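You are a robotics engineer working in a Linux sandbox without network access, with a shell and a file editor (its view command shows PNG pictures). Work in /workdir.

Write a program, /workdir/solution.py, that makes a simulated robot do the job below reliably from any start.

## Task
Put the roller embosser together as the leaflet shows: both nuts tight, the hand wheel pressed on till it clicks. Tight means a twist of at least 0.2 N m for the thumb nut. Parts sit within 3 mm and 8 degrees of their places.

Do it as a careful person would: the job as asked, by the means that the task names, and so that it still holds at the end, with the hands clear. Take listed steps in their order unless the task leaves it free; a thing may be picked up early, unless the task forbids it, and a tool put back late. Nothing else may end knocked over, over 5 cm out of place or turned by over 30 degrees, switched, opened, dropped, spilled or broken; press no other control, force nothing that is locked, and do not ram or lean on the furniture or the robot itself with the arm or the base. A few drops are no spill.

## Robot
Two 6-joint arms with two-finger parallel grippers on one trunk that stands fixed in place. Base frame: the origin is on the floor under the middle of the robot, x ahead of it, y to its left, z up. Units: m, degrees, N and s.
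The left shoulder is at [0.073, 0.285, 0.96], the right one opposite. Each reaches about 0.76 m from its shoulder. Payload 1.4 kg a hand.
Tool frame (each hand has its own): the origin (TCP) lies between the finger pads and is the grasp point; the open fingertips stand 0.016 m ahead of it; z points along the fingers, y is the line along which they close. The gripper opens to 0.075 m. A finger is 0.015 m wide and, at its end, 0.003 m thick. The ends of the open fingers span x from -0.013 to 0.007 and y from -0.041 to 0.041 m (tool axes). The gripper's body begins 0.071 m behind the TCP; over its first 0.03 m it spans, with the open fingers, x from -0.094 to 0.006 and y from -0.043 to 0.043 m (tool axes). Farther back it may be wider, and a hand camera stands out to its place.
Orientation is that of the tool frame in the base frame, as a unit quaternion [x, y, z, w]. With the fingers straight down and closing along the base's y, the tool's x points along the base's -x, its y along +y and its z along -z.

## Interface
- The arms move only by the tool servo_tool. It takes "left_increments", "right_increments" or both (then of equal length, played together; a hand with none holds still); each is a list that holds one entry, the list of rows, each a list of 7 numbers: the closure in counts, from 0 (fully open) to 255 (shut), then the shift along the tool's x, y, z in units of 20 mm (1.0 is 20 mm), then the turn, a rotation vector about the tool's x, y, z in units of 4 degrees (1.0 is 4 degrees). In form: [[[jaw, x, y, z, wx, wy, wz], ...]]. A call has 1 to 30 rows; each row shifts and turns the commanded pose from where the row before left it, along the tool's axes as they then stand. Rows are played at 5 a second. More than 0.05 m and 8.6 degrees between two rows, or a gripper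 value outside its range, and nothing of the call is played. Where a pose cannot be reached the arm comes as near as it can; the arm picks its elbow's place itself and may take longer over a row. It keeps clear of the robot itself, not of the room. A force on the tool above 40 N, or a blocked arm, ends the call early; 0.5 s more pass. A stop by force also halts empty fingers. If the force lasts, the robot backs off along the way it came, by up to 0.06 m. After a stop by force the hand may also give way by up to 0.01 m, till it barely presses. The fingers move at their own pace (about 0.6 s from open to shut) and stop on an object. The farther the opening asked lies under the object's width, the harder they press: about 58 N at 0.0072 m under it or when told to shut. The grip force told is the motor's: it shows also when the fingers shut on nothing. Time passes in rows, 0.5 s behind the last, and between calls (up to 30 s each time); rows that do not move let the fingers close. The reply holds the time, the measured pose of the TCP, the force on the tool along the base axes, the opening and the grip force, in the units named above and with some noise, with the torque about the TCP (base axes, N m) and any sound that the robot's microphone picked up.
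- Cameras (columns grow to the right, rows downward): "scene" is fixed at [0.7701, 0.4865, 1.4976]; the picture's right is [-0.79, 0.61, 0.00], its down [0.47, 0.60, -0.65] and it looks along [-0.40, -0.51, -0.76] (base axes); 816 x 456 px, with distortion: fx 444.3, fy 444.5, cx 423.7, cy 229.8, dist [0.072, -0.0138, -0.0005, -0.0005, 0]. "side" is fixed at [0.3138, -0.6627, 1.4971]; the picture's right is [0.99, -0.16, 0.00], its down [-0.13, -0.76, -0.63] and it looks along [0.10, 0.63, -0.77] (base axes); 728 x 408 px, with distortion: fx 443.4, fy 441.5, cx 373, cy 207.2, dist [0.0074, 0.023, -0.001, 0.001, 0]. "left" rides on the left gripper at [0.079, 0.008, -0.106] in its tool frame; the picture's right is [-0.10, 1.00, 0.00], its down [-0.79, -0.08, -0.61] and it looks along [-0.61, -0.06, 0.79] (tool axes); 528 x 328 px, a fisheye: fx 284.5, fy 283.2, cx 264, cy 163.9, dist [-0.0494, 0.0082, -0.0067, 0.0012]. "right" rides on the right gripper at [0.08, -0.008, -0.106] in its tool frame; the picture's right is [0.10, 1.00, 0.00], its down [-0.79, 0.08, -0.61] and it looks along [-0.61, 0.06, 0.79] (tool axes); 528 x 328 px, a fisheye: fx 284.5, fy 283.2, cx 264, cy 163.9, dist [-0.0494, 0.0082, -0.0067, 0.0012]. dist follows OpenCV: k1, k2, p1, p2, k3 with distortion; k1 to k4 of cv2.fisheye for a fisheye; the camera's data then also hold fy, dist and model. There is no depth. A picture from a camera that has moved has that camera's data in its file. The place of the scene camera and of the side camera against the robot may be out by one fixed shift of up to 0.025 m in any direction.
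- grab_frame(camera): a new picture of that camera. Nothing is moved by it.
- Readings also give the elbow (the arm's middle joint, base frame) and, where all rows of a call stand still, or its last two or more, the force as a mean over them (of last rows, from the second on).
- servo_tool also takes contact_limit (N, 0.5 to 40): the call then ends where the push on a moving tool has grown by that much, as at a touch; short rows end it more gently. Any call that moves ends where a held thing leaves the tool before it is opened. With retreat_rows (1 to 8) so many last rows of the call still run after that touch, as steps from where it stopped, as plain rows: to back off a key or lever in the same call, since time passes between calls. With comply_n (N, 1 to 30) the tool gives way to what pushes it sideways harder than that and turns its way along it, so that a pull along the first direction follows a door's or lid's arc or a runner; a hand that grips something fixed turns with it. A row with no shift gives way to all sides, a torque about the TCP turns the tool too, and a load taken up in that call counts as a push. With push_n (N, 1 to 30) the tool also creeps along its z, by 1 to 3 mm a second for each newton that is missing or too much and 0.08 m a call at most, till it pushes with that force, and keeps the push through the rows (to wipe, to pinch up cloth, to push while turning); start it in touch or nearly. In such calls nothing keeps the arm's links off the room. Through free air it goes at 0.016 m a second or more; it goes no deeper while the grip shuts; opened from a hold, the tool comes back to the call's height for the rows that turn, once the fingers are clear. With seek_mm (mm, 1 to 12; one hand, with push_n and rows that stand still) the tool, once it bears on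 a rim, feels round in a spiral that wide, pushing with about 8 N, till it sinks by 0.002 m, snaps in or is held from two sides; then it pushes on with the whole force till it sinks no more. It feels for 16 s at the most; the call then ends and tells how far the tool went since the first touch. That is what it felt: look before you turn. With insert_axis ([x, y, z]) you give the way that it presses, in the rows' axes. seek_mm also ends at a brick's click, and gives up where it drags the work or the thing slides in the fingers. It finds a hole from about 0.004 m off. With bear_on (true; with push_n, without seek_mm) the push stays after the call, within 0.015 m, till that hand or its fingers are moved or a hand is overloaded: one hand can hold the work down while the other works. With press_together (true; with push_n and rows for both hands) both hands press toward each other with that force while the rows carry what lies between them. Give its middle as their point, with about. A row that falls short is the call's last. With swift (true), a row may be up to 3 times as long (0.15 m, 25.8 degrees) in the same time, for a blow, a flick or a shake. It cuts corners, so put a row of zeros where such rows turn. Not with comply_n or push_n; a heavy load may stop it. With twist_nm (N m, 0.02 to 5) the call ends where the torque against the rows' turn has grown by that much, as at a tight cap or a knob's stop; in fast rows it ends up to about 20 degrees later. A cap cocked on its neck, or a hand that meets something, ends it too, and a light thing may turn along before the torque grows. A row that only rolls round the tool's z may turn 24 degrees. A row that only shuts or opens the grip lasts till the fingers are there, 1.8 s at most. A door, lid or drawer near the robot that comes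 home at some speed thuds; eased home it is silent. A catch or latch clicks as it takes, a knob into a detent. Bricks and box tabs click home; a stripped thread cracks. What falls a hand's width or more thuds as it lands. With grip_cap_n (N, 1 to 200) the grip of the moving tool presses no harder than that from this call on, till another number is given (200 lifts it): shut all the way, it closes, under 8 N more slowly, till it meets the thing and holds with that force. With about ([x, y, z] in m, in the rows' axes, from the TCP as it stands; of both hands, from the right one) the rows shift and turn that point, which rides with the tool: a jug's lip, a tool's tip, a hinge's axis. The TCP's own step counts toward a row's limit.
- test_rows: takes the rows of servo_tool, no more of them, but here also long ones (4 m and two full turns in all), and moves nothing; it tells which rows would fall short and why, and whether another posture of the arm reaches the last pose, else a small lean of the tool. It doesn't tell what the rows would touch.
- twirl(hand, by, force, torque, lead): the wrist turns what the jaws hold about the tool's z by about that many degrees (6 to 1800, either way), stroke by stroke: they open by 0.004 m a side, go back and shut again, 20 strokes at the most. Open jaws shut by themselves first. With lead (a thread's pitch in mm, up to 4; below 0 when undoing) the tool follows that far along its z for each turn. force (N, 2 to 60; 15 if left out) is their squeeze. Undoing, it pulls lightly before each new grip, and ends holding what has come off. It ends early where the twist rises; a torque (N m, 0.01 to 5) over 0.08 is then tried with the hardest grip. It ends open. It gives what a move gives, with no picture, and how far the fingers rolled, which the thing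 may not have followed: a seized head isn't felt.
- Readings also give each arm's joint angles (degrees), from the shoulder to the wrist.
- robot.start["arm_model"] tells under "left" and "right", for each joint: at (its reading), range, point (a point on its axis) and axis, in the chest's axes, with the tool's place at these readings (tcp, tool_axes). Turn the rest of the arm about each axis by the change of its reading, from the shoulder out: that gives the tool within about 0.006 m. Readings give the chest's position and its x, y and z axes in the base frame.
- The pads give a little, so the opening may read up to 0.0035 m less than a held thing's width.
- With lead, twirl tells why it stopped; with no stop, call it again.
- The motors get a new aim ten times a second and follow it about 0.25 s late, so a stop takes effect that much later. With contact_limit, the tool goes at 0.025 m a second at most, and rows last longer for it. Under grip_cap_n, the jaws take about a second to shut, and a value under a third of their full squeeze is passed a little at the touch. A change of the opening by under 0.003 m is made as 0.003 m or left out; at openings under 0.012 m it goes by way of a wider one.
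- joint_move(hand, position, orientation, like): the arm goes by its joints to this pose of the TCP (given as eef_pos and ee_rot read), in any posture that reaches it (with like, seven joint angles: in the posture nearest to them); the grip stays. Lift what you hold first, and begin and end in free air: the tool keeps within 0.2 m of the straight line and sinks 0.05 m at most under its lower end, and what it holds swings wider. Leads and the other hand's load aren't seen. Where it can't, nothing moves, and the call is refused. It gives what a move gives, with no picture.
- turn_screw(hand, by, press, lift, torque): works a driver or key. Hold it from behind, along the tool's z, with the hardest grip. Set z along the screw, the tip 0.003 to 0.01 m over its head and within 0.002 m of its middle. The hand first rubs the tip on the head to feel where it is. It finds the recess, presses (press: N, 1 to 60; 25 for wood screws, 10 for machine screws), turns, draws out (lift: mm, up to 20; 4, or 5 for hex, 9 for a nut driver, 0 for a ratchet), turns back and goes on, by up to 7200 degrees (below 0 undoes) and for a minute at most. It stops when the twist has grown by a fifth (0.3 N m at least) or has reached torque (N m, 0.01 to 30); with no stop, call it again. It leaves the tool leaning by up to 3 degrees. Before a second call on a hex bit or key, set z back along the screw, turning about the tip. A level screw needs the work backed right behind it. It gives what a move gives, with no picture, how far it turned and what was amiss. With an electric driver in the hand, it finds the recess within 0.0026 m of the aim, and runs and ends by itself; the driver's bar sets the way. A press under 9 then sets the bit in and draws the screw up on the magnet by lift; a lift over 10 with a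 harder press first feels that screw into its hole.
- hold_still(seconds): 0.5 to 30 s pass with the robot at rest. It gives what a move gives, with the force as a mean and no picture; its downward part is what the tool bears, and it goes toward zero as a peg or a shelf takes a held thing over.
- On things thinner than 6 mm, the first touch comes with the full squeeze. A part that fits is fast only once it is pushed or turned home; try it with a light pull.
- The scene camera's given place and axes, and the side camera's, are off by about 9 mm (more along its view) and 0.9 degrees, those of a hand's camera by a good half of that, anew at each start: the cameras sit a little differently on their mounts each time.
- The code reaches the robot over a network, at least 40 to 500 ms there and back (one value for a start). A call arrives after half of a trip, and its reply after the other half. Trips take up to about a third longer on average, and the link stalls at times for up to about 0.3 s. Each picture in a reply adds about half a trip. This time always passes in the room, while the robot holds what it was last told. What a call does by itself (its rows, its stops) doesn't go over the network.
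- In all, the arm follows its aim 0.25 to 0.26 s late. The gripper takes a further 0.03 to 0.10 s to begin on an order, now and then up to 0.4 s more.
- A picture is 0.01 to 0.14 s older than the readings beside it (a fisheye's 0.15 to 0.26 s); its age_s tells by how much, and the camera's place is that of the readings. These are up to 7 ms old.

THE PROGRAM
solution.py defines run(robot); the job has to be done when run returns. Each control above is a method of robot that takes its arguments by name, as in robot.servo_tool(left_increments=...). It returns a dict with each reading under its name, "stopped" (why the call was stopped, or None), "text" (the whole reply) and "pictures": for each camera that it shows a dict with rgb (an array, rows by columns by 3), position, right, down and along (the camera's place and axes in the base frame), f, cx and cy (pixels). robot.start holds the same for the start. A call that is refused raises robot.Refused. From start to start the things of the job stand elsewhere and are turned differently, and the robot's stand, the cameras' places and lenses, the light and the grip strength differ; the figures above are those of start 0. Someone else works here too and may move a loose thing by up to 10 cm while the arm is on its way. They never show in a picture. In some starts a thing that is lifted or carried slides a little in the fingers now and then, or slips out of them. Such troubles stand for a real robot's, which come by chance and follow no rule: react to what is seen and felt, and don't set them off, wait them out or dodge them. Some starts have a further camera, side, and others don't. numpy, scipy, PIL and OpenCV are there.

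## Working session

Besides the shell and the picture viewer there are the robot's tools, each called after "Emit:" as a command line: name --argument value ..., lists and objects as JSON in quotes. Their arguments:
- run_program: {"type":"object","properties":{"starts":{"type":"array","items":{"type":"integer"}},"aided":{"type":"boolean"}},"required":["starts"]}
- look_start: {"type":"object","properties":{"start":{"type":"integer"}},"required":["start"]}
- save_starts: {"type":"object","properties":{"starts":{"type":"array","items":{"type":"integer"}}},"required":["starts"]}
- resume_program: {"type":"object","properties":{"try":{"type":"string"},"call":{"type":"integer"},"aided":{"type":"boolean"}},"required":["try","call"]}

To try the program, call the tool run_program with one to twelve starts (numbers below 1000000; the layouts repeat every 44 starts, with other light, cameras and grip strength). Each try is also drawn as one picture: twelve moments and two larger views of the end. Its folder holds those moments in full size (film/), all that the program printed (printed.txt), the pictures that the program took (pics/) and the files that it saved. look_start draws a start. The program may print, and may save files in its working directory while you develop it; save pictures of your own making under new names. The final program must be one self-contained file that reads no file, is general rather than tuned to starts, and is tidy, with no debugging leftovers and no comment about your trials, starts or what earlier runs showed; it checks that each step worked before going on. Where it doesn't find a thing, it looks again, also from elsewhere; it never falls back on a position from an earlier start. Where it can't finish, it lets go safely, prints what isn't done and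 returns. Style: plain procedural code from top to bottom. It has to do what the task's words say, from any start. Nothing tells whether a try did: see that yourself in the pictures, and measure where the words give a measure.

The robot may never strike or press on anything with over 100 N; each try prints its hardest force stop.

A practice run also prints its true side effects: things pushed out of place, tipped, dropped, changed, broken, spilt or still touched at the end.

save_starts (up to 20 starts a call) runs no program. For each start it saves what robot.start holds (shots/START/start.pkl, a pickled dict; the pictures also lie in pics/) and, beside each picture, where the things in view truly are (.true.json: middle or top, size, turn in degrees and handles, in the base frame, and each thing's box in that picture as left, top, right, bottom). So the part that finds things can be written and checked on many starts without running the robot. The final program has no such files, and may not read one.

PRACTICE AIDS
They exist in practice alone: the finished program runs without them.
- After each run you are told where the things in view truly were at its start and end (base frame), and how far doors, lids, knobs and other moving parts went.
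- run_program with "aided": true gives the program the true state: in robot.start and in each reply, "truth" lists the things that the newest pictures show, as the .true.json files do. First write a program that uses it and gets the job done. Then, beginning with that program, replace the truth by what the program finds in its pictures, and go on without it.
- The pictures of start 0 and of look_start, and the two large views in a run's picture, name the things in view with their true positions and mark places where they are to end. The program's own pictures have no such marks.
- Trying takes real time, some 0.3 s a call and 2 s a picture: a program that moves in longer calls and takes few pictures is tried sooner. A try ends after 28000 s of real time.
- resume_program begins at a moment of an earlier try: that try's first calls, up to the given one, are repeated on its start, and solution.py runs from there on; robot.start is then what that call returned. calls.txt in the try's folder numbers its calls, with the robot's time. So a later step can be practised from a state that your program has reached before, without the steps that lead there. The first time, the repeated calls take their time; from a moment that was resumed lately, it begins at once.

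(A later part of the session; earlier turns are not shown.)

```bash
cd /workdir && cat src/k_plan.py
```

```text
# ---------------------------------------------------------------- planning how to take a part and where to put it

def seat(kind, name, y, z, x=0.0, turned=np.eye(4)):
    return {"kind": kind, "name": name, "pose": shift(x * MM, y * MM, z * MM) @ turned}


def pair(kind, name, z, turned=np.eye(4)):
    return [seat(kind, name, AXIS_Y, z, x, turned) for x in (-SLOT_X, SLOT_X)]


# The parts' places in the frame, in the leaflet's order.
SEATS = (pair("half", "lower half bearing", SILL + 7) + [seat("rubber", "rubber roller", AXIS_Y, SILL + 14)]
         + pair("double", "double bearing", SILL + 29) + [seat("flower", "flower roller", AXIS_Y, SILL + 44)]
         + pair("half", "upper half bearing", SILL + 51, turn(X, 180)) + pair("pad", "spring pad", SILL + 64)
         + [seat("bridge", "top bridge", AXIS_Y, POST_TOP + 3)]
         + [seat("nut", "thumb nut", AXIS_Y + s * STUD_Y, POST_TOP + 11, s * SLOT_X) for s in (-1, 1)]
         + [seat("feed", "feed plate", FEED_Y, FEED_TOP + 5.5), seat("wheel", "hand wheel", AXIS_Y, SILL + 14, 104)])
SLIDERS = ("half", "double", "pad")
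SMALL = SLIDERS + ("nut",)
HALF_TURNS = [np.eye(4), turn(Z, 180)]
ALL_HALF_TURNS = HALF_TURNS + [turn(X, 180), turn(Y, 180)]
ROLLS = [turn(X, angle) for angle in range(0, 360, 10)]
# The turns after which a part is the same as before.
SYMMETRIES = {"half": HALF_TURNS, "double": ALL_HALF_TURNS, "pad": ALL_HALF_TURNS, "bridge": HALF_TURNS, "feed": HALF_TURNS,
              "rubber": ROLLS, "flower": ROLLS, "wheel": ROLLS, "nut": [turn(Z, angle) for angle in range(0, 360, 15)]}
# These parts look the same from both sides. They go on the way round that they lie: a nut threads on from one side only.
TURNED_OVER = {"nut": turn(X, 180), "wheel": turn(Z, 180)}
LOOK_ALIKES = dict(SYMMETRIES, **{kind: SYMMETRIES[kind] + [one @ over for one in SYMMETRIES[kind]] for kind, over in TURNED_OVER.items()})


def patch(*boxes):
    """Points a millimetre apart on flat boxes."""
    grids = [np.meshgrid(*[spaced(*sorted(span), 1) for span in np.reshape(box, (3, 2))]) for box in boxes]
    return np.vstack([np.stack(grid, -1).reshape(-1, 3) for grid in grids])


def pinches(axis, width, lobes, anchors, depths, least, angles=range(0, 360, 10), extra=0.0):
    """Grasps across an axis, with an anchor so far before the TCP, whose fingers cover the least area (mm2) of each lobe."""
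    closing, first, found = np.eye(3)[axis], Z if axis < 2 else X, []
    for angle in angles:
        along = -spin(np.radians(angle) * closing) @ first
        for sign in (1, -1):
            axes = np.transpose([np.cross(sign * closing, along), sign * closing, along])
            for anchor in anchors:
                for aside, depth in [(aside, depth) for aside in (0, -4) for depth in depths]:
                    tcp = anchor - axes @ (aside, 0, depth)
                    x, _, z = np.transpose((np.vstack(lobes) - tcp) @ axes)
                    covered = (z < 14.5) & (x < 5.5) & (x > np.interp(-z, -FINGER[:, 0], FINGER[:, 1]) + 1)
                    area = min(part.sum() for part in np.split(covered, len(lobes)))
                    if area >= least:
                        cost = extra + 12 * np.sqrt(least / area) + 0.3 * abs(aside) + 0.08 * np.linalg.norm(anchor)
                        found.append((pose(axes, tcp * MM), width * MM, cost, axis))
    return found


def slider_grasps(height, upper, lower):
    top, middle = height / 2, [np.zeros(3)]
    face = patch((0, 0, -5.5, 5.5, lower - top, top - upper), *[(0, 0, t * 5.5, t * 16, -top, top) for t in (-1, 1)])
    depths = (5, 9, 12, 15, 19) if height > 20 else (5, 8, 10, 11.5, 13, 14.5)
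    flanges = {s: patch((s * 6.5, s * 9.5, 0, 0, -top, top)) for s in (-1, 1)}
    return (pinches(0, 19, [face], middle, depths, 40)
            + pinches(1, 32, list(flanges.values()), middle, depths, 5, extra=8)
            + [grasp for s, flange in flanges.items() for grasp in pinches(1, 32, [flange], [s * 8 * X], (6, 10), 22, extra=30)]
            + pinches(2, height, [patch((-9.5, 9.5, t * 5.5, t * 11, 0, 0)) for t in (-1, 1)], middle, (5, 8, 10), 8, extra=5))


def make_grasps(kind):
    """The grasps of a kind of part: poses of the tool in its frame, widths, costs and closing axes."""
    steep, middle = range(-50, 51, 10), [np.zeros(3)]
    if kind in SLIDERS:
        found = slider_grasps(*{"half": (14, 5, 0), "double": (30, 5, 5), "pad": (12, 0, 0)}[kind])
    elif kind in ROLLERS:
        found = pinches(1, 30, [patch((-49, 49, 0, 0, -1.5, 1.5))], np.outer((0, -15, 15, -28, 28), X), (8.5, 10.5), 30, steep)
    elif kind == "bridge":
        found = pinches(1, 24, [patch((-66, 66, 0, 0, -3, 3))], np.outer((0, -25, 25, -50, 50), X),
                        (9, 11, 12.5, 14, 14.7, 15.5), 10, steep)
        found += pinches(0, 24, [patch((80, 80, 13, 30, -3, 3))], [np.array([80, 22.5, 0])], (11, 12.5, 14), 15, steep, 30)
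        found += pinches(0, 24, [patch((80, 80, -13, -30, -3, 3))], [np.array([80, -22.5, 0])], (11, 12.5, 14), 15, steep, 30)
    elif kind == "feed":
        found = pinches(1, 44, [patch((-66, 66, 0, 0, -5.5, -1.5))], np.outer((0, -20, 20), X) - 3.5 * Z, (8, 10, 12), 25, steep)
        found += pinches(0, 3, [patch((48.5, 48.5, -22, 22, -1.5, 5.5))], np.outer((-12, 12), Y) + (48.5, 0, 2),
                         (11, 12.5, 14), 20, steep)
    elif kind == "nut":
        found = pinches(1, 26, [patch((-1.5, 1.5, 0, 0, -5, 5))], middle, (9, 11, 12, 13.5), 12)
        found += pinches(2, 10, [patch((-9, 9, -9, 9, 0, 0))], middle, (10, 14), 40, [90], 5)
    else:
        found = pinches(1, 48, [patch((-7, 7, 0, 0, -1.5, 1.5))], middle, (5, 9, 12, 14), 16, range(-60, 61, 10))
        found += pinches(0, 14, [patch((0, 0, -17, 17, -17, 17))], middle, (10, 18), 60, [0], 5)
    return dict(zip(("poses", "widths", "costs", "axes"), map(np.array, zip(*found))))


def rise_past(pieces, points, direction, margin):
    """How far the points have to move in a direction to be past the convex pieces, grown by the margin, for good."""
    planes, starts = np.vstack(pieces), np.cumsum([0] + [len(piece) for piece in pieces[:-1]])
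    slope = planes[:, :3] @ direction
    slope[np.abs(slope) < 1e-6] = 1e-6
    where = (margin - planes[:, 3:] - planes[:, :3] @ points.T) / slope[:, None]
    leave = np.minimum.reduceat(np.where(slope[:, None] > 0, where, np.inf), starts)
    arrive = np.maximum.reduceat(np.where(slope[:, None] < 0, where, -np.inf), starts)
    return leave[arrive < leave].max(initial=-1.0)


def needed_rise(tool, opening, things, direction, margin):
    """How far the gripper has to be drawn back in a direction to be clear of the things from there on."""
    gripper, rises = gripper_shape(opening), [-1.0]
    for thing in things:
        local = inverse(thing["pose"]) @ tool
        points, corners, way = apply(local, gripper["points"]), thing["shape"]["corners"], direction @ thing["pose"][:3, :3]
        low, high = corners.min(0) - 0.03, corners.max(0) + 0.03
        near = ((points > low) & (points < high)).all(1)
        if near.any():
            rises.append(rise_past(thing["shape"]["pieces"], points[near], way, margin))
            if thing["kind"] not in ("ground", "leaflet", "stand"):
                edges = apply(inverse(local), thing["shape"]["points"][::2])
                rises.append(rise_past(gripper["pieces"], edges[np.abs(edges[:, 1]) < 0.07], -direction @ tool[:3, :3], margin))
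    return max(rises)


# The gripper's outermost points: those of a finger, which move with it, and those of the body and the camera.
FINGER_POINTS = np.array([(6, 0, 16), (-4.7, 0, 16), (6, 2.6, 16), (-4.7, 2.6, 16),
                          (-13.2, 2, 8), (-12, 8, -12), (-45, 7, -26), (-94, 10, -42)]) * MM
BODY_POINTS = np.array([(x, y, z) for x, half_width, z in ((-96, 48, -56), (8, 48, -56), (98, 22, -92))
                        for y in (-half_width, 0, half_width)]) * MM
LEAST_GAP = {"bridge": 0.2 * MM, "nut": 0.8 * MM}
# How far a part may be left to fall or slide into its place, and onto the mat.
MOST_DROP, MOST_DROP_ON_MAT = {"half": 18 * MM, "double": 12 * MM, "pad": 6 * MM, "rubber": 3 * MM, "flower": 3 * MM}, 5 * MM
REGRASP_COST = 45
# The last stretch to a grasp runs along the fingers.
APPROACH = 0.018
# Turns of the tool against a grasp (degrees). A part squares itself in closing fingers, and falls flat where it is let go tipped.
SQUARE = [(0, 0, 0)]
ASKEW = [(a, 0, b) for a in (0, 12, -12, 24, -24) for b in (0, 12, -12, 24, -24)]
TIPPED = [(0, a, 0) for a in (0, 12, -12, 24, -24)]


def outer_points(tools, openings):
    """For each tool pose and opening, the gripper's outermost points."""
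    finger = FINGER_POINTS + np.multiply.outer(openings, Y / 2)[:, None]
    points = np.hstack([finger, finger * (1, -1, 1), np.tile(BODY_POINTS, (len(tools), 1, 1))])
    return points @ tools[:, :3, :3].transpose(0, 2, 1) + tools[:, None, :3, 3]


def touching(points, things):
    """Which sets of points have one inside one of the things."""
    found = np.zeros(len(points), bool)
    if len(points):
        low, high = points.min((0, 1)), points.max((0, 1))
        for thing in things:
            corners = apply(thing["pose"], thing["shape"]["corners"])
            if (corners.min(0) < high).all() and (corners.max(0) > low).all():
                near = ((points > corners.min(0)) & (points < corners.max(0))).all(2) & ~found[:, None]
                found[np.nonzero(near)[0][distance_to(thing["shape"]["pieces"], apply(inverse(thing["pose"]), points[near])) < 0]] = True
    return found


def reach_costs(cell, tools, delicate=False, approach=None):
    """For each arm and tool pose, a cost that grows with the tilt, near the joints' ends and where the arm has failed before."""
    costs, tilts = [], np.degrees(np.arccos(np.clip(-tools[:, 2, 2], -1, 1)))
    for arm in cell["arms"]:
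        room = joint_room(arm, tools)
        if approach is not None:
            room = np.minimum(room, joint_room(arm, approach @ tools) + 3)
        close = np.maximum(0.15 - np.hypot(*(tools[:, :2, 3] - arm["shoulder"][:2]).T), 0)
        roll = np.abs(np.degrees(joints_at(arm, tools)[:, 4:])) @ (0.05, 0.03)
        failures = sum((np.linalg.norm(tools[:, :2, 3] - one[:2, 3], axis=1) < 0.03) & ((tools[:, :3, :3] * one[:3, :3]).sum((1, 2)) > 2.88)
                       for one in arm["shunned"])
        costs.append(np.where(room > 0, 0.2 * np.maximum(9 - room, 0) ** 2 + 1000 * close + roll + 25 * failures, np.inf))
    return np.array(costs) + 0.005 * tilts ** 2 + 0.02 * delicate * np.maximum(tilts - 15, 0) ** 2


def hover_pose(tool):
    return shift(z=0.022) @ tool @ shift(z=-APPROACH)


def obstacles(cell, thing):
    """What the hand has to keep clear of when it handles a part. The leaflet can only stand behind a small part."""
    behind = apply(inverse(cell["mat"]["pose"]) @ thing["pose"], thing["shape"]["corners"])[:, 0].max() - LEAFLET_ON_MAT[0, 3]
    leaflet = make_thing("leaflet", cell["mat"]["pose"] @ shift(max(behind, 0) * (thing["kind"] in SMALL)) @ LEAFLET_ON_MAT)
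    return [other for other in cell["things"] + [cell["rests"], cell["rim"], leaflet] if other is not thing]


def station(cell, thing, where, role, skews=SQUARE):
    """A pose where a part is taken, laid down or seated, with the costs of that by arm, variant (symmetry and skew) and grasp."""
    kind = thing["kind"]
    if kind not in cell["grasps"]:
        cell["grasps"][kind] = make_grasps(kind)
    grasps, symmetries = cell["grasps"][kind], np.array(SYMMETRIES[kind] * len(skews))
    skews = np.repeat(skews, len(SYMMETRIES[kind]), axis=0)
    turns = np.array([nudged(np.eye(4), np.r_[0, 0, 0, np.radians(angles)], 0.01 * Z) for angles in skews])
    poses, sizes = where @ symmetries, np.linalg.norm(skews, axis=1)
    usable, approach = np.einsum("vi,gij,vj->vg", poses[:, 2, :3], grasps["poses"][:, :3, :3], turns[:, :3, 2]) < -0.55, None
    if role == "seat":
        usable &= grasps["axes"] == (0 if kind in SLIDERS + ("feed",) else 1)
        entry = entry_rise(kind, inverse(cell["frame"]["pose"]) @ where)
        approach = shift(*(entry + 7 * MM) * cell["frame"]["pose"][:3, :3] @ guide_axes(kind)[:, 2])
    variant, grasp = np.nonzero(usable)
    tools = poses[variant] @ grasps["poses"][grasp] @ turns[variant]
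    drops = {"take": 0 * sizes, "lay": MOST_DROP_ON_MAT + 0.2 * MM * sizes, "seat": 0 * sizes + MOST_DROP.get(kind, 0)}[role]
    points = outer_points(tools, grasps["widths"][grasp] + 5 * MM) + drops[variant, None, None] * Z
    free = ~touching(points, [cell["ground"], STAND] + obstacles(cell, thing))
    costs = np.full((2,) + usable.shape, np.inf, np.float32)
    variant, grasp, reach = variant[free], grasp[free], reach_costs(cell, tools[free], role == "seat" and kind in SMALL, approach)
    costs[:, variant, grasp] = reach + grasps["costs"][grasp] / 2 + sizes[variant]
    return {"role": role, "poses": poses, "symmetries": symmetries, "turns": turns, "sizes": sizes, "drops": drops,
            "costs": costs, "best": costs.min(1), "checked": {}}


def check_grasp(cell, thing, place, variant, grasp):
    """Raises the cost of a grasp at a station by what stands in its way, and notes how it is done. Returns the rise in cost."""
    kind, grasps, others = thing["kind"], cell["grasps"][thing["kind"]], obstacles(cell, thing)
    tool, width = place["poses"][variant] @ grasps["poses"][grasp] @ place["turns"][variant], grasps["widths"][grasp]
    held, rise, extra = tool @ inverse(grasps["poses"][grasp]), 0.0, np.inf
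    way = cell["frame"]["pose"][:3, 0] if (kind, place["role"]) == ("wheel", "seat") else Z
    if place["role"] == "take":
        for side, margin, cost in ((7, 3, 0), (4.5, 2, 6), (3, 0.8, 20)):
            opening = min(width + (2 * side + 0.45 * place["sizes"][variant]) * MM, 0.074)
            if (needed_rise(tool, opening, [cell["ground"]], Z, LEAST_GAP.get(kind, 1.2 * MM)) <= 0
                    and needed_rise(tool, opening, others, -tool[:3, 2], margin * MM) <= 0):
                eye = apply(hover_pose(tool), cell["arms"][0]["mount"][:3, 3] * (1, 0, 1))
                extra = cost + 40 * blocked(STAND["shape"]["pieces"], thing["pose"][None, :3, 3] - 0.015 * X, eye)[0]
                break
    else:
        opening = width + (5 if place["role"] == "seat" else 12) * MM
        rise = max(needed_rise(tool, opening, others + [cell["ground"]], way, 1.5 * MM), needed_rise(tool, width, others, way, 1.5 * MM), 0)
        if place["role"] == "lay":
            rise = max(rise, cell["mat"]["pose"][2, 3] - apply(held, thing["shape"]["corners"])[:, 2].min())
        if rise <= place["drops"][variant]:
            extra = 700 * rise
    passed = (tool, tool @ shift(z=-APPROACH) if place["role"] == "take" else shift(*0.055 * way[:2]) @ tool)
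    if extra < np.inf and any(needed_rise(one, opening, [STAND], Z, 0.01) > 0 for one in passed):
        extra = np.inf
    place["checked"][variant, grasp] = {"opening": opening, "rise": rise, "held": held, "pose": place["poses"][variant],
                                        "symmetry": place["symmetries"][variant], "skew": place["turns"][variant]}
    place["costs"][:, variant, grasp] += extra
    place["best"][:, grasp] = place["costs"][:, :, grasp].min(1)
    return extra


def cheapest_way(start, stages, goal):
    """The cheapest series of moves from the start by way of up to two stages: its cost, and for each move its ends, arm and grasp."""
    arriving, onward = [goal["best"]], []
    if stages:
        laying, taking = [np.array([stage[end]["best"] for stage in stages]) for end in (0, 1)]
        for _ in range(2):
            onward.append((taking + arriving[-1]).min((1, 2)) + REGRASP_COST)
            arriving.append((laying + onward[-1][:, None, None]).min(0))
    totals = [(start["best"] + table).min() for table in arriving]
    moves, here = [], start
    for level in range(int(np.argmin(totals)), -1, -1):
        arm, grasp = np.unravel_index((here["best"] + arriving[level]).argmin(), here["best"].shape)
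        there, following = stages[np.argmin(laying[:, arm, grasp] + onward[level - 1])] if level else (goal, None)
        moves.append((here, there, arm, grasp))
        here = following
    return min(totals), moves


def first_move(cell, thing, start, stages, goal, bound=np.inf):
    """The first move on the cheapest way all of whose grasps are free of obstacles, or None if that costs more than the bound."""
    for _ in range(1500):
        cost, moves = cheapest_way(start, stages, goal)
        if cost >= bound:
            break
        ends = [(place, place["costs"][arm, :, grasp].argmin(), grasp) for here, there, arm, grasp in moves for place in (here, there)]
        if not any(end[1:] not in end[0]["checked"] and check_grasp(cell, thing, *end) > 2 for end in ends):
            (_, there, arm, grasp), grasps = moves[0], cell["grasps"][thing["kind"]]
            taking, release = [place["checked"][variant, grasp] for place, variant, _ in ends[:2]]
            return {"cost": cost, "thing": thing, "arm": cell["arms"][arm], "final": there["role"] == "seat", "release": release,
                    "grasp": grasps["poses"][grasp], "width": grasps["widths"][grasp],
                    "opening": taking["opening"], "symmetry": taking["symmetry"], "skew": taking["skew"]}
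    return None


def room_on_mat(cell, things):
    """For each spot of the grid, how far it is from the things; tall things count as nearer."""
    room = np.full(GRID.shape[:2], np.inf)
    for thing in things:
        points = apply(inverse(cell["mat"]["pose"]) @ thing["pose"], thing["shape"]["skin"])
        for height in (-1, 0.02, 0.04, 0.08):
            free = np.ones(GRID.shape[:2], np.uint8)
            free[grid_places(points[points[:, 2] > height])] = 0
            room = np.minimum(room, 4 * MM * cv2.distanceTransform(free, cv2.DIST_L2, 5) - 0.6 * max(height, 0))
    return room


def grid_places(points):
    """The rows and columns of the grid's spots nearest to points given on the mat."""
    places = ((points[..., :2] - GRID[0, 0, :2]) / (4 * MM)).round().astype(int)
    return tuple(np.moveaxis(np.clip(places, 0, np.array(GRID.shape[:2]) - 1), -1, 0))


def useful_lies(kind):
    """The ways of lying from which a part can go on toward its place."""
    return [lie for lie, _ in LIES[kind] if lie is UPRIGHT or kind == "half" and lie is not ON_END]


def resting_places(cell, thing, lies, avoid=()):
    """Poses in which the part can lie on the mat: for each lie, heading and arm, one that it reaches well and that has room round it."""
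    kind, mat, found = thing["kind"], cell["mat"]["pose"], []
    room = room_on_mat(cell, cell["things"] + [cell["rests"]] + list(avoid))
    spots = GRID[::3, ::3][(np.abs(GRID[::3, ::3, :2]) < (MAT_HALF - 30) * MM).all(2)]
    distances = [np.abs(np.linalg.norm((apply(mat, spots) - arm["shoulder"])[:, :2], axis=1) - 0.31) for arm in cell["arms"]]
    for lie in lies:
        for yaw in range(0, 360 if kind == "wheel" or lie is ON_SIDE else 180, 20):
            outline_points = spots[:, None] + apply(turn(Z, yaw) @ lie, thing["shape"]["points"][::12])
            crowding = 4 * np.maximum(0.03 - room[grid_places(outline_points)].min(1), 0)
            crowding += 2 * np.maximum(np.abs(outline_points[..., :2]) - MAT_HALF * MM, 0).max((1, 2))
            for distance in distances:
                best = np.argmin(distance + crowding + (crowding > 0.1))
                found.append(resting(cell, kind, mat @ shift(*spots[best]) @ turn(Z, yaw) @ lie))
    return found


def plan_move(cell, things, where):
    """The next move of whichever of the parts is most easily brought to a pose in the frame, or None."""
    kind, best = things[0]["kind"], None
    goal, useful, every = station(cell, things[0], where, "seat"), useful_lies(kind), [lie for lie, _ in LIES[kind]]
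    for taking, lies, laying, good_enough in ((SQUARE, [], None, 55), (ASKEW, [], None, 70), (ASKEW, useful, SQUARE, 130),
                                              (ASKEW, useful, TIPPED, 260), (ASKEW, every, TIPPED, np.inf)):
        places = resting_places(cell, things[0], lies) if lies and kind not in ROLLERS else []
        stages = [(station(cell, things[0], place, "lay", laying if kind in SMALL else SQUARE), station(cell, things[0], place, "take"))
                  for place in places]
        for thing in things:
            start = station(cell, thing, thing["pose"], "take", taking if kind in SMALL + ("bridge",) else SQUARE)
            best = first_move(cell, thing, start, stages, goal, best["cost"] if best else np.inf) or best
        if best and best["cost"] < good_enough:
            break
    return best


def plan_aside(cell, thing, avoid):
    """A move of a part to a free spot that is clear of the things to be avoided, or None."""
    kind, best = thing["kind"], None
    start = station(cell, thing, thing["pose"], "take", ASKEW if kind in SMALL else SQUARE)
    for lies in (useful_lies(kind), [lie for lie, _ in LIES[kind]]):
        for place in [] if best else resting_places(cell, thing, lies, avoid):
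            goal = station(cell, thing, place, "lay", TIPPED if kind in SMALL else SQUARE)
            best = first_move(cell, thing, start, [], goal, best["cost"] if best else np.inf) or best
    return best


def plan_return(cell, arm):
    """How to lay the held part down again: where it was taken if that is easy with the present grip, else on a free spot."""
    thing, back, side = arm["held"], arm["way back"], int(arm is cell["arms"][1])
    kind, grasp = thing["kind"], inverse(arm["in hand"])
    on_table = back["pose"][2, 3] < cell["mat"]["pose"][2, 3] + 0.03
    if kind in ROLLERS or on_table and reach_costs(cell, (back["held"] @ grasp)[None])[side, 0] < 12:
        return back
    as_held = dict(cell, grasps={kind: {"poses": grasp[None], "widths": np.array([arm["width"]]), "costs": np.zeros(1)}})
    places = [station(as_held, thing, place, "lay", TIPPED) for place in resting_places(cell, thing, useful_lies(kind))]
    costs = np.array([place["costs"][side, :, 0] for place in places])
    for k, variant in zip(*np.unravel_index(np.argsort(costs, None)[:40], costs.shape)):
        if costs[k, variant] < np.inf and check_grasp(as_held, thing, places[k], variant, 0) < np.inf:
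            return places[k]["checked"][variant, 0]
    return back
```

```bash
cd /workdir && cat src/l_handle.py; cat scratch/s2.py scratch/s3.py
```

```text
# ---------------------------------------------------------------- taking a part and setting it down

# A held part's blurred outline makes it seem nearer to the camera by this much.
SEEN_NEARER = 1.1 * MM


def advance(cell, arm, tool, speed=0.08, share=1.0):
    """Moves the command by what lies between the tool and a pose, so that the arm's present lag is made up for."""
    step = share * gap(arm["read"], reading_for(arm, tool))
    play(cell, [(arm, line(arm["aim"], nudged(arm["aim"], step), speed))])


def settle_at(cell, arm, tool, tolerance=0.8 * MM, tries=3):
    for _ in range(tries):
        distance, angle = apart(tool_now(arm), tool)
        if distance > tolerance or angle > 0.8:
            advance(cell, arm, tool, share=0.85)


def refit(cell, view, thing):
    """Fits a loose part to a close view. Returns whether it is still about there."""
    kind, guesses, others = thing["kind"], [], [other for other in cell["things"] if other is not thing]
    align(cell, view, thing)
    study_colours(cell, view, thing)
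    for look_alike in [np.eye(4)] + [turn(X, 180)] * (kind == "half"):
        spread = spread_of((3.5 * MM, 3.5 * MM, 1.5 * MM), (1.5, 1.5, 6 if kind in SLIDERS else 1.5))
        guess = make_thing(kind, thing["pose"] @ look_alike, spread)
        search_thing([view], guess, others)
        settle(cell, [view], guess, others, (4, 3, 2))
        guesses.append(guess)
    if (thing["unsure"] or max(guess["support"] for guess in guesses) < LEAST_SUPPORT[kind] + 0.12) and SHAPES[kind]["radius"] < 0.04:
        turns = [pose(cell["mat"]["pose"][:3, :3]) @ one for one in orientations(kind)]
        guesses += filter(None, [fit_at(cell, [view], [evidence(view, kind)], kind, thing["pose"][:3, 3], turns, others, 0.014)])
    best = max(guesses, key=merit)
    appraise([view], best, others)
    if kind == "half":
        best["pose"] = with_groove(view, best["pose"], thing["pose"])
    else:
        best["pose"] = min((best["pose"] @ same for same in LOOK_ALIKES[kind]), key=lambda one: apart(one, thing["pose"])[1])
    there = borne_out(best, not thing["unsure"])
    thing.update(pose=best["pose"], unsure=False)
    return there


def edges_from(cell, arm, tool, thing):
    """The edges of a thing that the hand's camera would show with the tool at this pose."""
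    view = dict(cell["blank view"], arm=arm, camera=tool @ arm["mount"], opening=arm["asked"])
    return edges_of(view, thing, *visible_outline(view, thing, cell["things"]))


def go_to_see(cell, arm, thing, ways, earlier=()):
    """Takes the hand to a new side from which its camera shows well where a thing is along these directions."""
    choices = []
    for aside in range(-90, 91, 30):
        for tilt in (10, 30):
            tool, cost = viewpoint(cell, arm, thing["pose"][:3, 3], 0.16 + thing["shape"]["radius"], aside, tilt)
            edges, camera = edges_from(cell, arm, tool, thing), tool @ arm["mount"]
            shown = (edges["length"] @ np.abs(edges["slope"] @ (ways @ camera[:3, :3]).T)).min() * MM
            repeats = sum(apart(camera, other["camera"])[1] < 25 for other in earlier)
            choices.append((np.log(shown + 1) - 0.01 * cost - 0.002 * apart(tool_now(arm), tool)[1] - 2 * repeats, tool))
    travel(cell, arm, max(choices, key=lambda choice: choice[0])[1])


def grasp_pose(plan):
    """The planned grasp on the part as it is now known."""
    return plan["thing"]["pose"] @ plan["symmetry"] @ plan["grasp"] @ plan["skew"]


def hover_over(cell, plan):
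    """Brings the open fingers over the part and looks at it, from elsewhere if they hide it. Returns whether it is there."""
    arm, thing = plan["arm"], plan["thing"]
    park(cell, other_arm(cell, arm))
    arm["asked"] = max(plan["opening"], 0.04)
    screened = not thing["seat"] and edges_from(cell, arm, hover_pose(grasp_pose(plan)), thing)["length"].sum() < 130
    if screened:
        go_to_see(cell, arm, thing, np.array([X, Y]))
        if not refit(cell, take_view(cell, arm), thing):
            return False
    travel(cell, arm, hover_pose(grasp_pose(plan)))
    if thing["seat"]:
        return look_at_frame(cell, arm)["frame seen"]
    if screened:
        align(cell, take_view(cell, arm))
    return screened or refit(cell, take_view(cell, arm), thing)


def take(cell, plan):
    """Closes the fingers on the part and lifts it. Returns whether it is in the hand."""
    arm, thing, tool = plan["arm"], plan["thing"], grasp_pose(plan)
    arm["asked"] = plan["opening"]
    advance(cell, arm, tool @ shift(z=-APPROACH))
    settle_at(cell, arm, tool @ shift(z=-APPROACH), 1.2 * MM, 2)
    above = arm["aim"]
    advance(cell, arm, tool)
    settle_at(cell, arm, tool, 1.2 * MM, 1)
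    held_up = (inverse(tool) @ tool_now(arm))[2, 3] < -8 * MM
    if held_up:
        play(cell, [(arm, line(arm["aim"], above))])
    else:
        set_opening(cell, arm, 0.0)
    if held_up or not grips(arm, plan["width"]):
        thing.update(unsure=True, misses=thing["misses"] + 1)
        arm["shunned"].append(tool)
        let_go(cell, arm, plan["opening"], -APPROACH * tool[:3, 2])
        return False
    arm["in hand"] = arm["as taken"] = squared_up(inverse(tool_now(arm)) @ thing["pose"] @ plan["symmetry"], inverse(plan["grasp"]))
    arm["way back"] = {"held": tool_now(arm) @ arm["in hand"], "pose": thing["pose"], "rise": 0.0, "opening": plan["opening"]}
    arm["held"], arm["width"] = thing, plan["width"]
    thing.update(seat=None, misses=0)
    advance(cell, arm, shift(z=0.03) @ tool_now(arm))
    return True


def squared_up(in_hand, planned):
    """The pose in the hand that the closing fingers leave: as planned, but for what can slide between flat pads."""
    return nudged(planned, gap(planned, in_hand) * (1, 0, 1, 0, 1, 0))


def let_go(cell, arm, opening, away):
    """Opens the fingers, draws the hand back so far, and raises it clear of everything."""
    arm["held"] = None
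    set_opening(cell, arm, opening)
    back = shift(*away) @ tool_now(arm)
    way = [reading_for(arm, tool) for tool in (back, shift(z=needed_lift(cell, arm, back)) @ back)]
    way = [nudged(arm["aim"], gap(arm["read"], reading)) for reading in way]
    play(cell, [(arm, line(arm["aim"], way[0], 0.06) + line(way[0], way[1], 0.12))])


def move_frame(cell, where):
    """Notes a new pose of the frame, with all that is in it."""
    for thing in cell["things"]:
        if thing["seat"]:
            thing["pose"] = where @ thing["seat"]["pose"]
    cell["frame"]["pose"] = where


def fit_held(cell, view):
    """Fits the pose in the hand of what the hand holds: as it was taken, or slid in the fingers if that fits clearly better."""
    arm = view["arm"]
    tool, guesses = tool_now(arm), []
    others = [thing for thing in cell["things"] if thing is not arm["held"]]
    swivel = 1.2 if arm["held"]["kind"] in SMALL else 4
    for slide in (1, 3.5):
        spread = spread_of(np.array([1.5 * slide, 0.6, 1.2 * slide]) * MM, (1.2, swivel * slide, 1.2), tool[:3, :3])
        guess = make_thing(arm["held"]["kind"], tool @ arm["in hand"], spread)
        guess["expected"] = tool @ arm["as taken"]
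        search_thing([view], guess, others)
        adjust([view], [guess], (4, 3, 3, 2, 2), others)
        guesses.append(guess)
    slid = merit(guesses[1]) > 1.5 * max(merit(guesses[0]), 0) + 15
    best = guesses[1] if slid else guesses[0]
    if best["seen"] > 80:
        arm["in hand"] = inverse(tool) @ shift(*SEEN_NEARER * unit((best["pose"] - view["camera"])[:3, 3])) @ best["pose"]
        arm["as taken"] = arm["in hand"] if slid else arm["as taken"]
    arm["held"]["pose"] = tool @ arm["in hand"]


def set_down(cell, arm, release=None):
    """Lays the held part down as planned or, without a plan or if the arm doesn't get there, where that is easy."""
    for release in (release, None):
        release = release or plan_return(cell, arm)
        thing, end = arm["held"], shift(z=release["rise"]) @ release["held"]
        if travel(cell, arm, shift(z=0.02) @ end @ inverse(arm["in hand"])):
            break
    view = take_view(cell, arm)
    align(cell, view, thing)
    fit_held(cell, view)
    settle_at(cell, arm, shift(z=0.008) @ end @ inverse(arm["in hand"]), 1.5 * MM)
    advance(cell, arm, shift(z=-2.5 * MM) @ end @ inverse(arm["in hand"]), 0.03)
    let_go(cell, arm, release["opening"], -0.025 * tool_now(arm)[:3, 2])
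    thing["pose"], thing["unsure"] = release["pose"], apart(release["pose"], release["held"])[1] > 5


def look_for(cell, thing):
    """Forgets where a part was and looks for it, beginning there."""
    forget(cell, thing)
    search(cell, thing["kind"], thing["pose"][:3, 3] * (1, 1, 0) + cell["mat"]["pose"][2, 3] * Z)


def pick_up(cell, plan):
    """Looks at the part, and takes it if it lies as planned. Returns whether it is in the hand."""
    thing, before = plan["thing"], plan["thing"]["pose"]
    there = hover_over(cell, plan)
    distance, angle = apart(before, thing["pose"])
    if there and distance < 0.008 and angle < 10 and take(cell, plan):
        return True
    if not there or thing["misses"] > 1 and not thing["seat"]:
        cell["mirages"] += [before[:3, 3], thing["pose"][:3, 3]]
        look_for(cell, thing)
    return False


def lay_aside(cell, thing, avoid):
    """Moves a part to a free spot that is clear of the things to be avoided."""
    for _ in range(4):
        plan = among(thing, cell["things"]) and plan_aside(cell, thing, avoid)
        try:
            if plan and pick_up(cell, plan):
                set_down(cell, plan["arm"], plan["release"])
                return
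        except Slip:
            let_go(cell, plan["arm"], plan["opening"], 0.02 * Z)
            look_for(cell, thing)


def make_room(cell, thing):
    """Moves the nearest loose part, if it may be in the hand's way, to about half the frame's length from this one."""
    points = apply(thing["pose"], thing["shape"]["points"])
    gaps = [(distance_to(other["shape"]["pieces"], apply(inverse(other["pose"]), points)).min(), other)
            for other in loose_parts(cell) if other is not thing]
    for room, other in sorted(gaps, key=lambda entry: entry[0])[:1]:
        if room < 0.06:
            lay_aside(cell, other, [make_thing("frame", shift(*thing["pose"][:3, 3]) @ pose(cell["mat"]["pose"][:3, :3]))])


def look_at_frame(cell, arm):
    """Takes a view and fits the frame, the hand's place and the pose of what it holds. Returns the view."""
    view = take_view(cell, arm)
    frame = make_thing("frame", cell["frame"]["pose"], spread_of((2.5 * MM, 2.5 * MM, 0.01 * MM), (0.01, 0.01, 1)))
    others = [thing for thing in cell["things"] if thing is not cell["frame"]]
    view["camera"] = tool_now(arm) @ arm["mount"]
    frame = fit_camera(view, [frame], others, (4, 3, 3, 2, 2), 0.38)[0]
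    view["frame seen"] = frame["support"] > LEAST_SUPPORT["frame"] or frame["seen"] < 150
    if view["frame seen"]:
        move_frame(cell, frame["pose"])
        arm["beyond"] = gap(true_tool(arm, arm["read"]), view["camera"] @ inverse(arm["mount"]))
    view["camera"] = tool_now(arm) @ arm["mount"]
    if arm["held"]:
        fit_held(cell, view)
    return view
# replays the search for a kind on a run's pictures. usage: s2.py RUN pkl kind x y z from to [drop]
import sys,glob,os; sys.path[:0]=['/workdir/tools']
import live
from live import *
live.log=lambda *a:None
run,pk,kind=sys.argv[1:4];P=np.array(sys.argv[4:7],float);a,b=map(int,sys.argv[7:9])
cell=load(None,f'runs/{run}/{pk}.pkl');views=[]
for f in sorted(glob.glob(f'runs/{run}/pics/*.png')):
    n=os.path.basename(f)[:-4]
    if n.endswith(('left','right')) and a<=int(n.split('_')[0])<=b:
        v=prepare(cell,file_view(cell,f[:-4],.014));v['name']=n;views.append(v)
print('missing',missing(cell,kind),'mirages',np.round(cell['mirages'],3).tolist())
images=[evidence(v,kind) for v in views]
def show(t):
    return t and 'at %s tilt %.0f sup %.2f dist %.2f bare %.2f col %.2f seen %.0f ok %s'%(t['pose'][:3,3]*1000,angle_between(t['pose'][:3,2],Z),t['support'],t['distinct'],t['bare'],t['colour'],t['seen'],borne_out(t))
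L=likely_places(cell,views,images,kind,8)
for place,turns in L:
    print((place*1000).round(),'off %.0f'%(1000*np.linalg.norm((place-P)[:2])),show(fit_at(cell,views,images,kind,place,turns,cell['things'],.02 if kind=='double' else .008)))
turns=[pose(cell['mat']['pose'][:3,:3])@o for o in orientations(kind)];place=np.r_[P[:2],ground_height(cell,P)]
t=fit_at(cell,views,images,kind,place,turns,cell['things']);print('AT TRUTH',apply(inverse(cell['mat']['pose']),P)*1000,show(t),[views[k]['name'] for k in best_views(views,place,3)])
ab=from_above(cell,views,images,{"double": 20}.get(kind,10)*MM)[0]
M=[fit_at(cell,views,images,kind,*L[0],cell["things"])];out=[crop(views[k],M,cell["things"],50) for k in best_views(views,L[0][0],1)]+[crop(views[k],[t]+cell["things"],cell['things'],50) for k in best_views(views,place,3)]
A=cv2.cvtColor(cv2.resize(((ab+1)*127).clip(0,255).astype(np.uint8),None,fx=400/ab.shape[0],fy=400/ab.shape[0]),cv2.COLOR_GRAY2RGB)
top=np.hstack(out);W=max(top.shape[1],A.shape[1]);pad=lambda i:np.pad(i,((0,0),(0,W-i.shape[1]),(0,0)))
cv2.imwrite('scratch/v.png',np.vstack([pad(top),pad(A)])[:,:,::-1])
print("overlaps",[o["kind"] for o in cell["things"] if overlap(t,o)])
# replays find_again on a run's pictures. usage: s3.py RUN pkl kind from to [noframe]
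import sys,glob,os; sys.path[:0]=['/workdir/tools']
import live
from live import *
live.log=lambda *a:None;L=live.__dict__
run,pk,kind=sys.argv[1:4];a,b=map(int,sys.argv[4:6])
cell=load(None,f'runs/{run}/{pk}.pkl');views=[]
if len(sys.argv)>6:
    print('frame was',cell['frame']['pose'][:3,3]*1000,heading(cell['frame']['pose'][:3,0]))
    cell['things']=[t for t in cell['things'] if not(t is cell['frame'] or t['seat'])]
    cell['frame']['pose']=shift(.05,.05)@cell['frame']['pose']
for f in sorted(glob.glob(f'runs/{run}/pics/*.png')):
    n=os.path.basename(f)[:-4]
    if n.endswith(('left','right')) and a<=int(n.split('_')[0])<=b: views.append(prepare(cell,file_view(cell,f[:-4],.014)))
f0=L['accept']
def acc(cell,views,t):
    r=f0(cell,views,t)
    if t: print('  ',t['kind'],r,'at %s head %.0f sup %.2f dist %.2f bare %.2f col %.2f seen %.0f'%((t['pose'][:3,3]*1000).round(),heading(t['pose'][:3,0]),t['support'],t['distinct'],t['bare'],t['colour'],t['seen']))
    return r
L['accept']=acc
before=[(t,t['pose']) for t in cell['things']]
print(len(views),'views; missing',missing(cell,kind));find_again(cell,views,kind);print('missing',[k for k in COUNTS if missing(cell,k)])
for t,p in before:
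    if not among(t,cell['things']): print('forgot',t['kind'])
    elif t['pose'] is not p: print('pushed',t['kind'],gap(p,t['pose'])*U)
```

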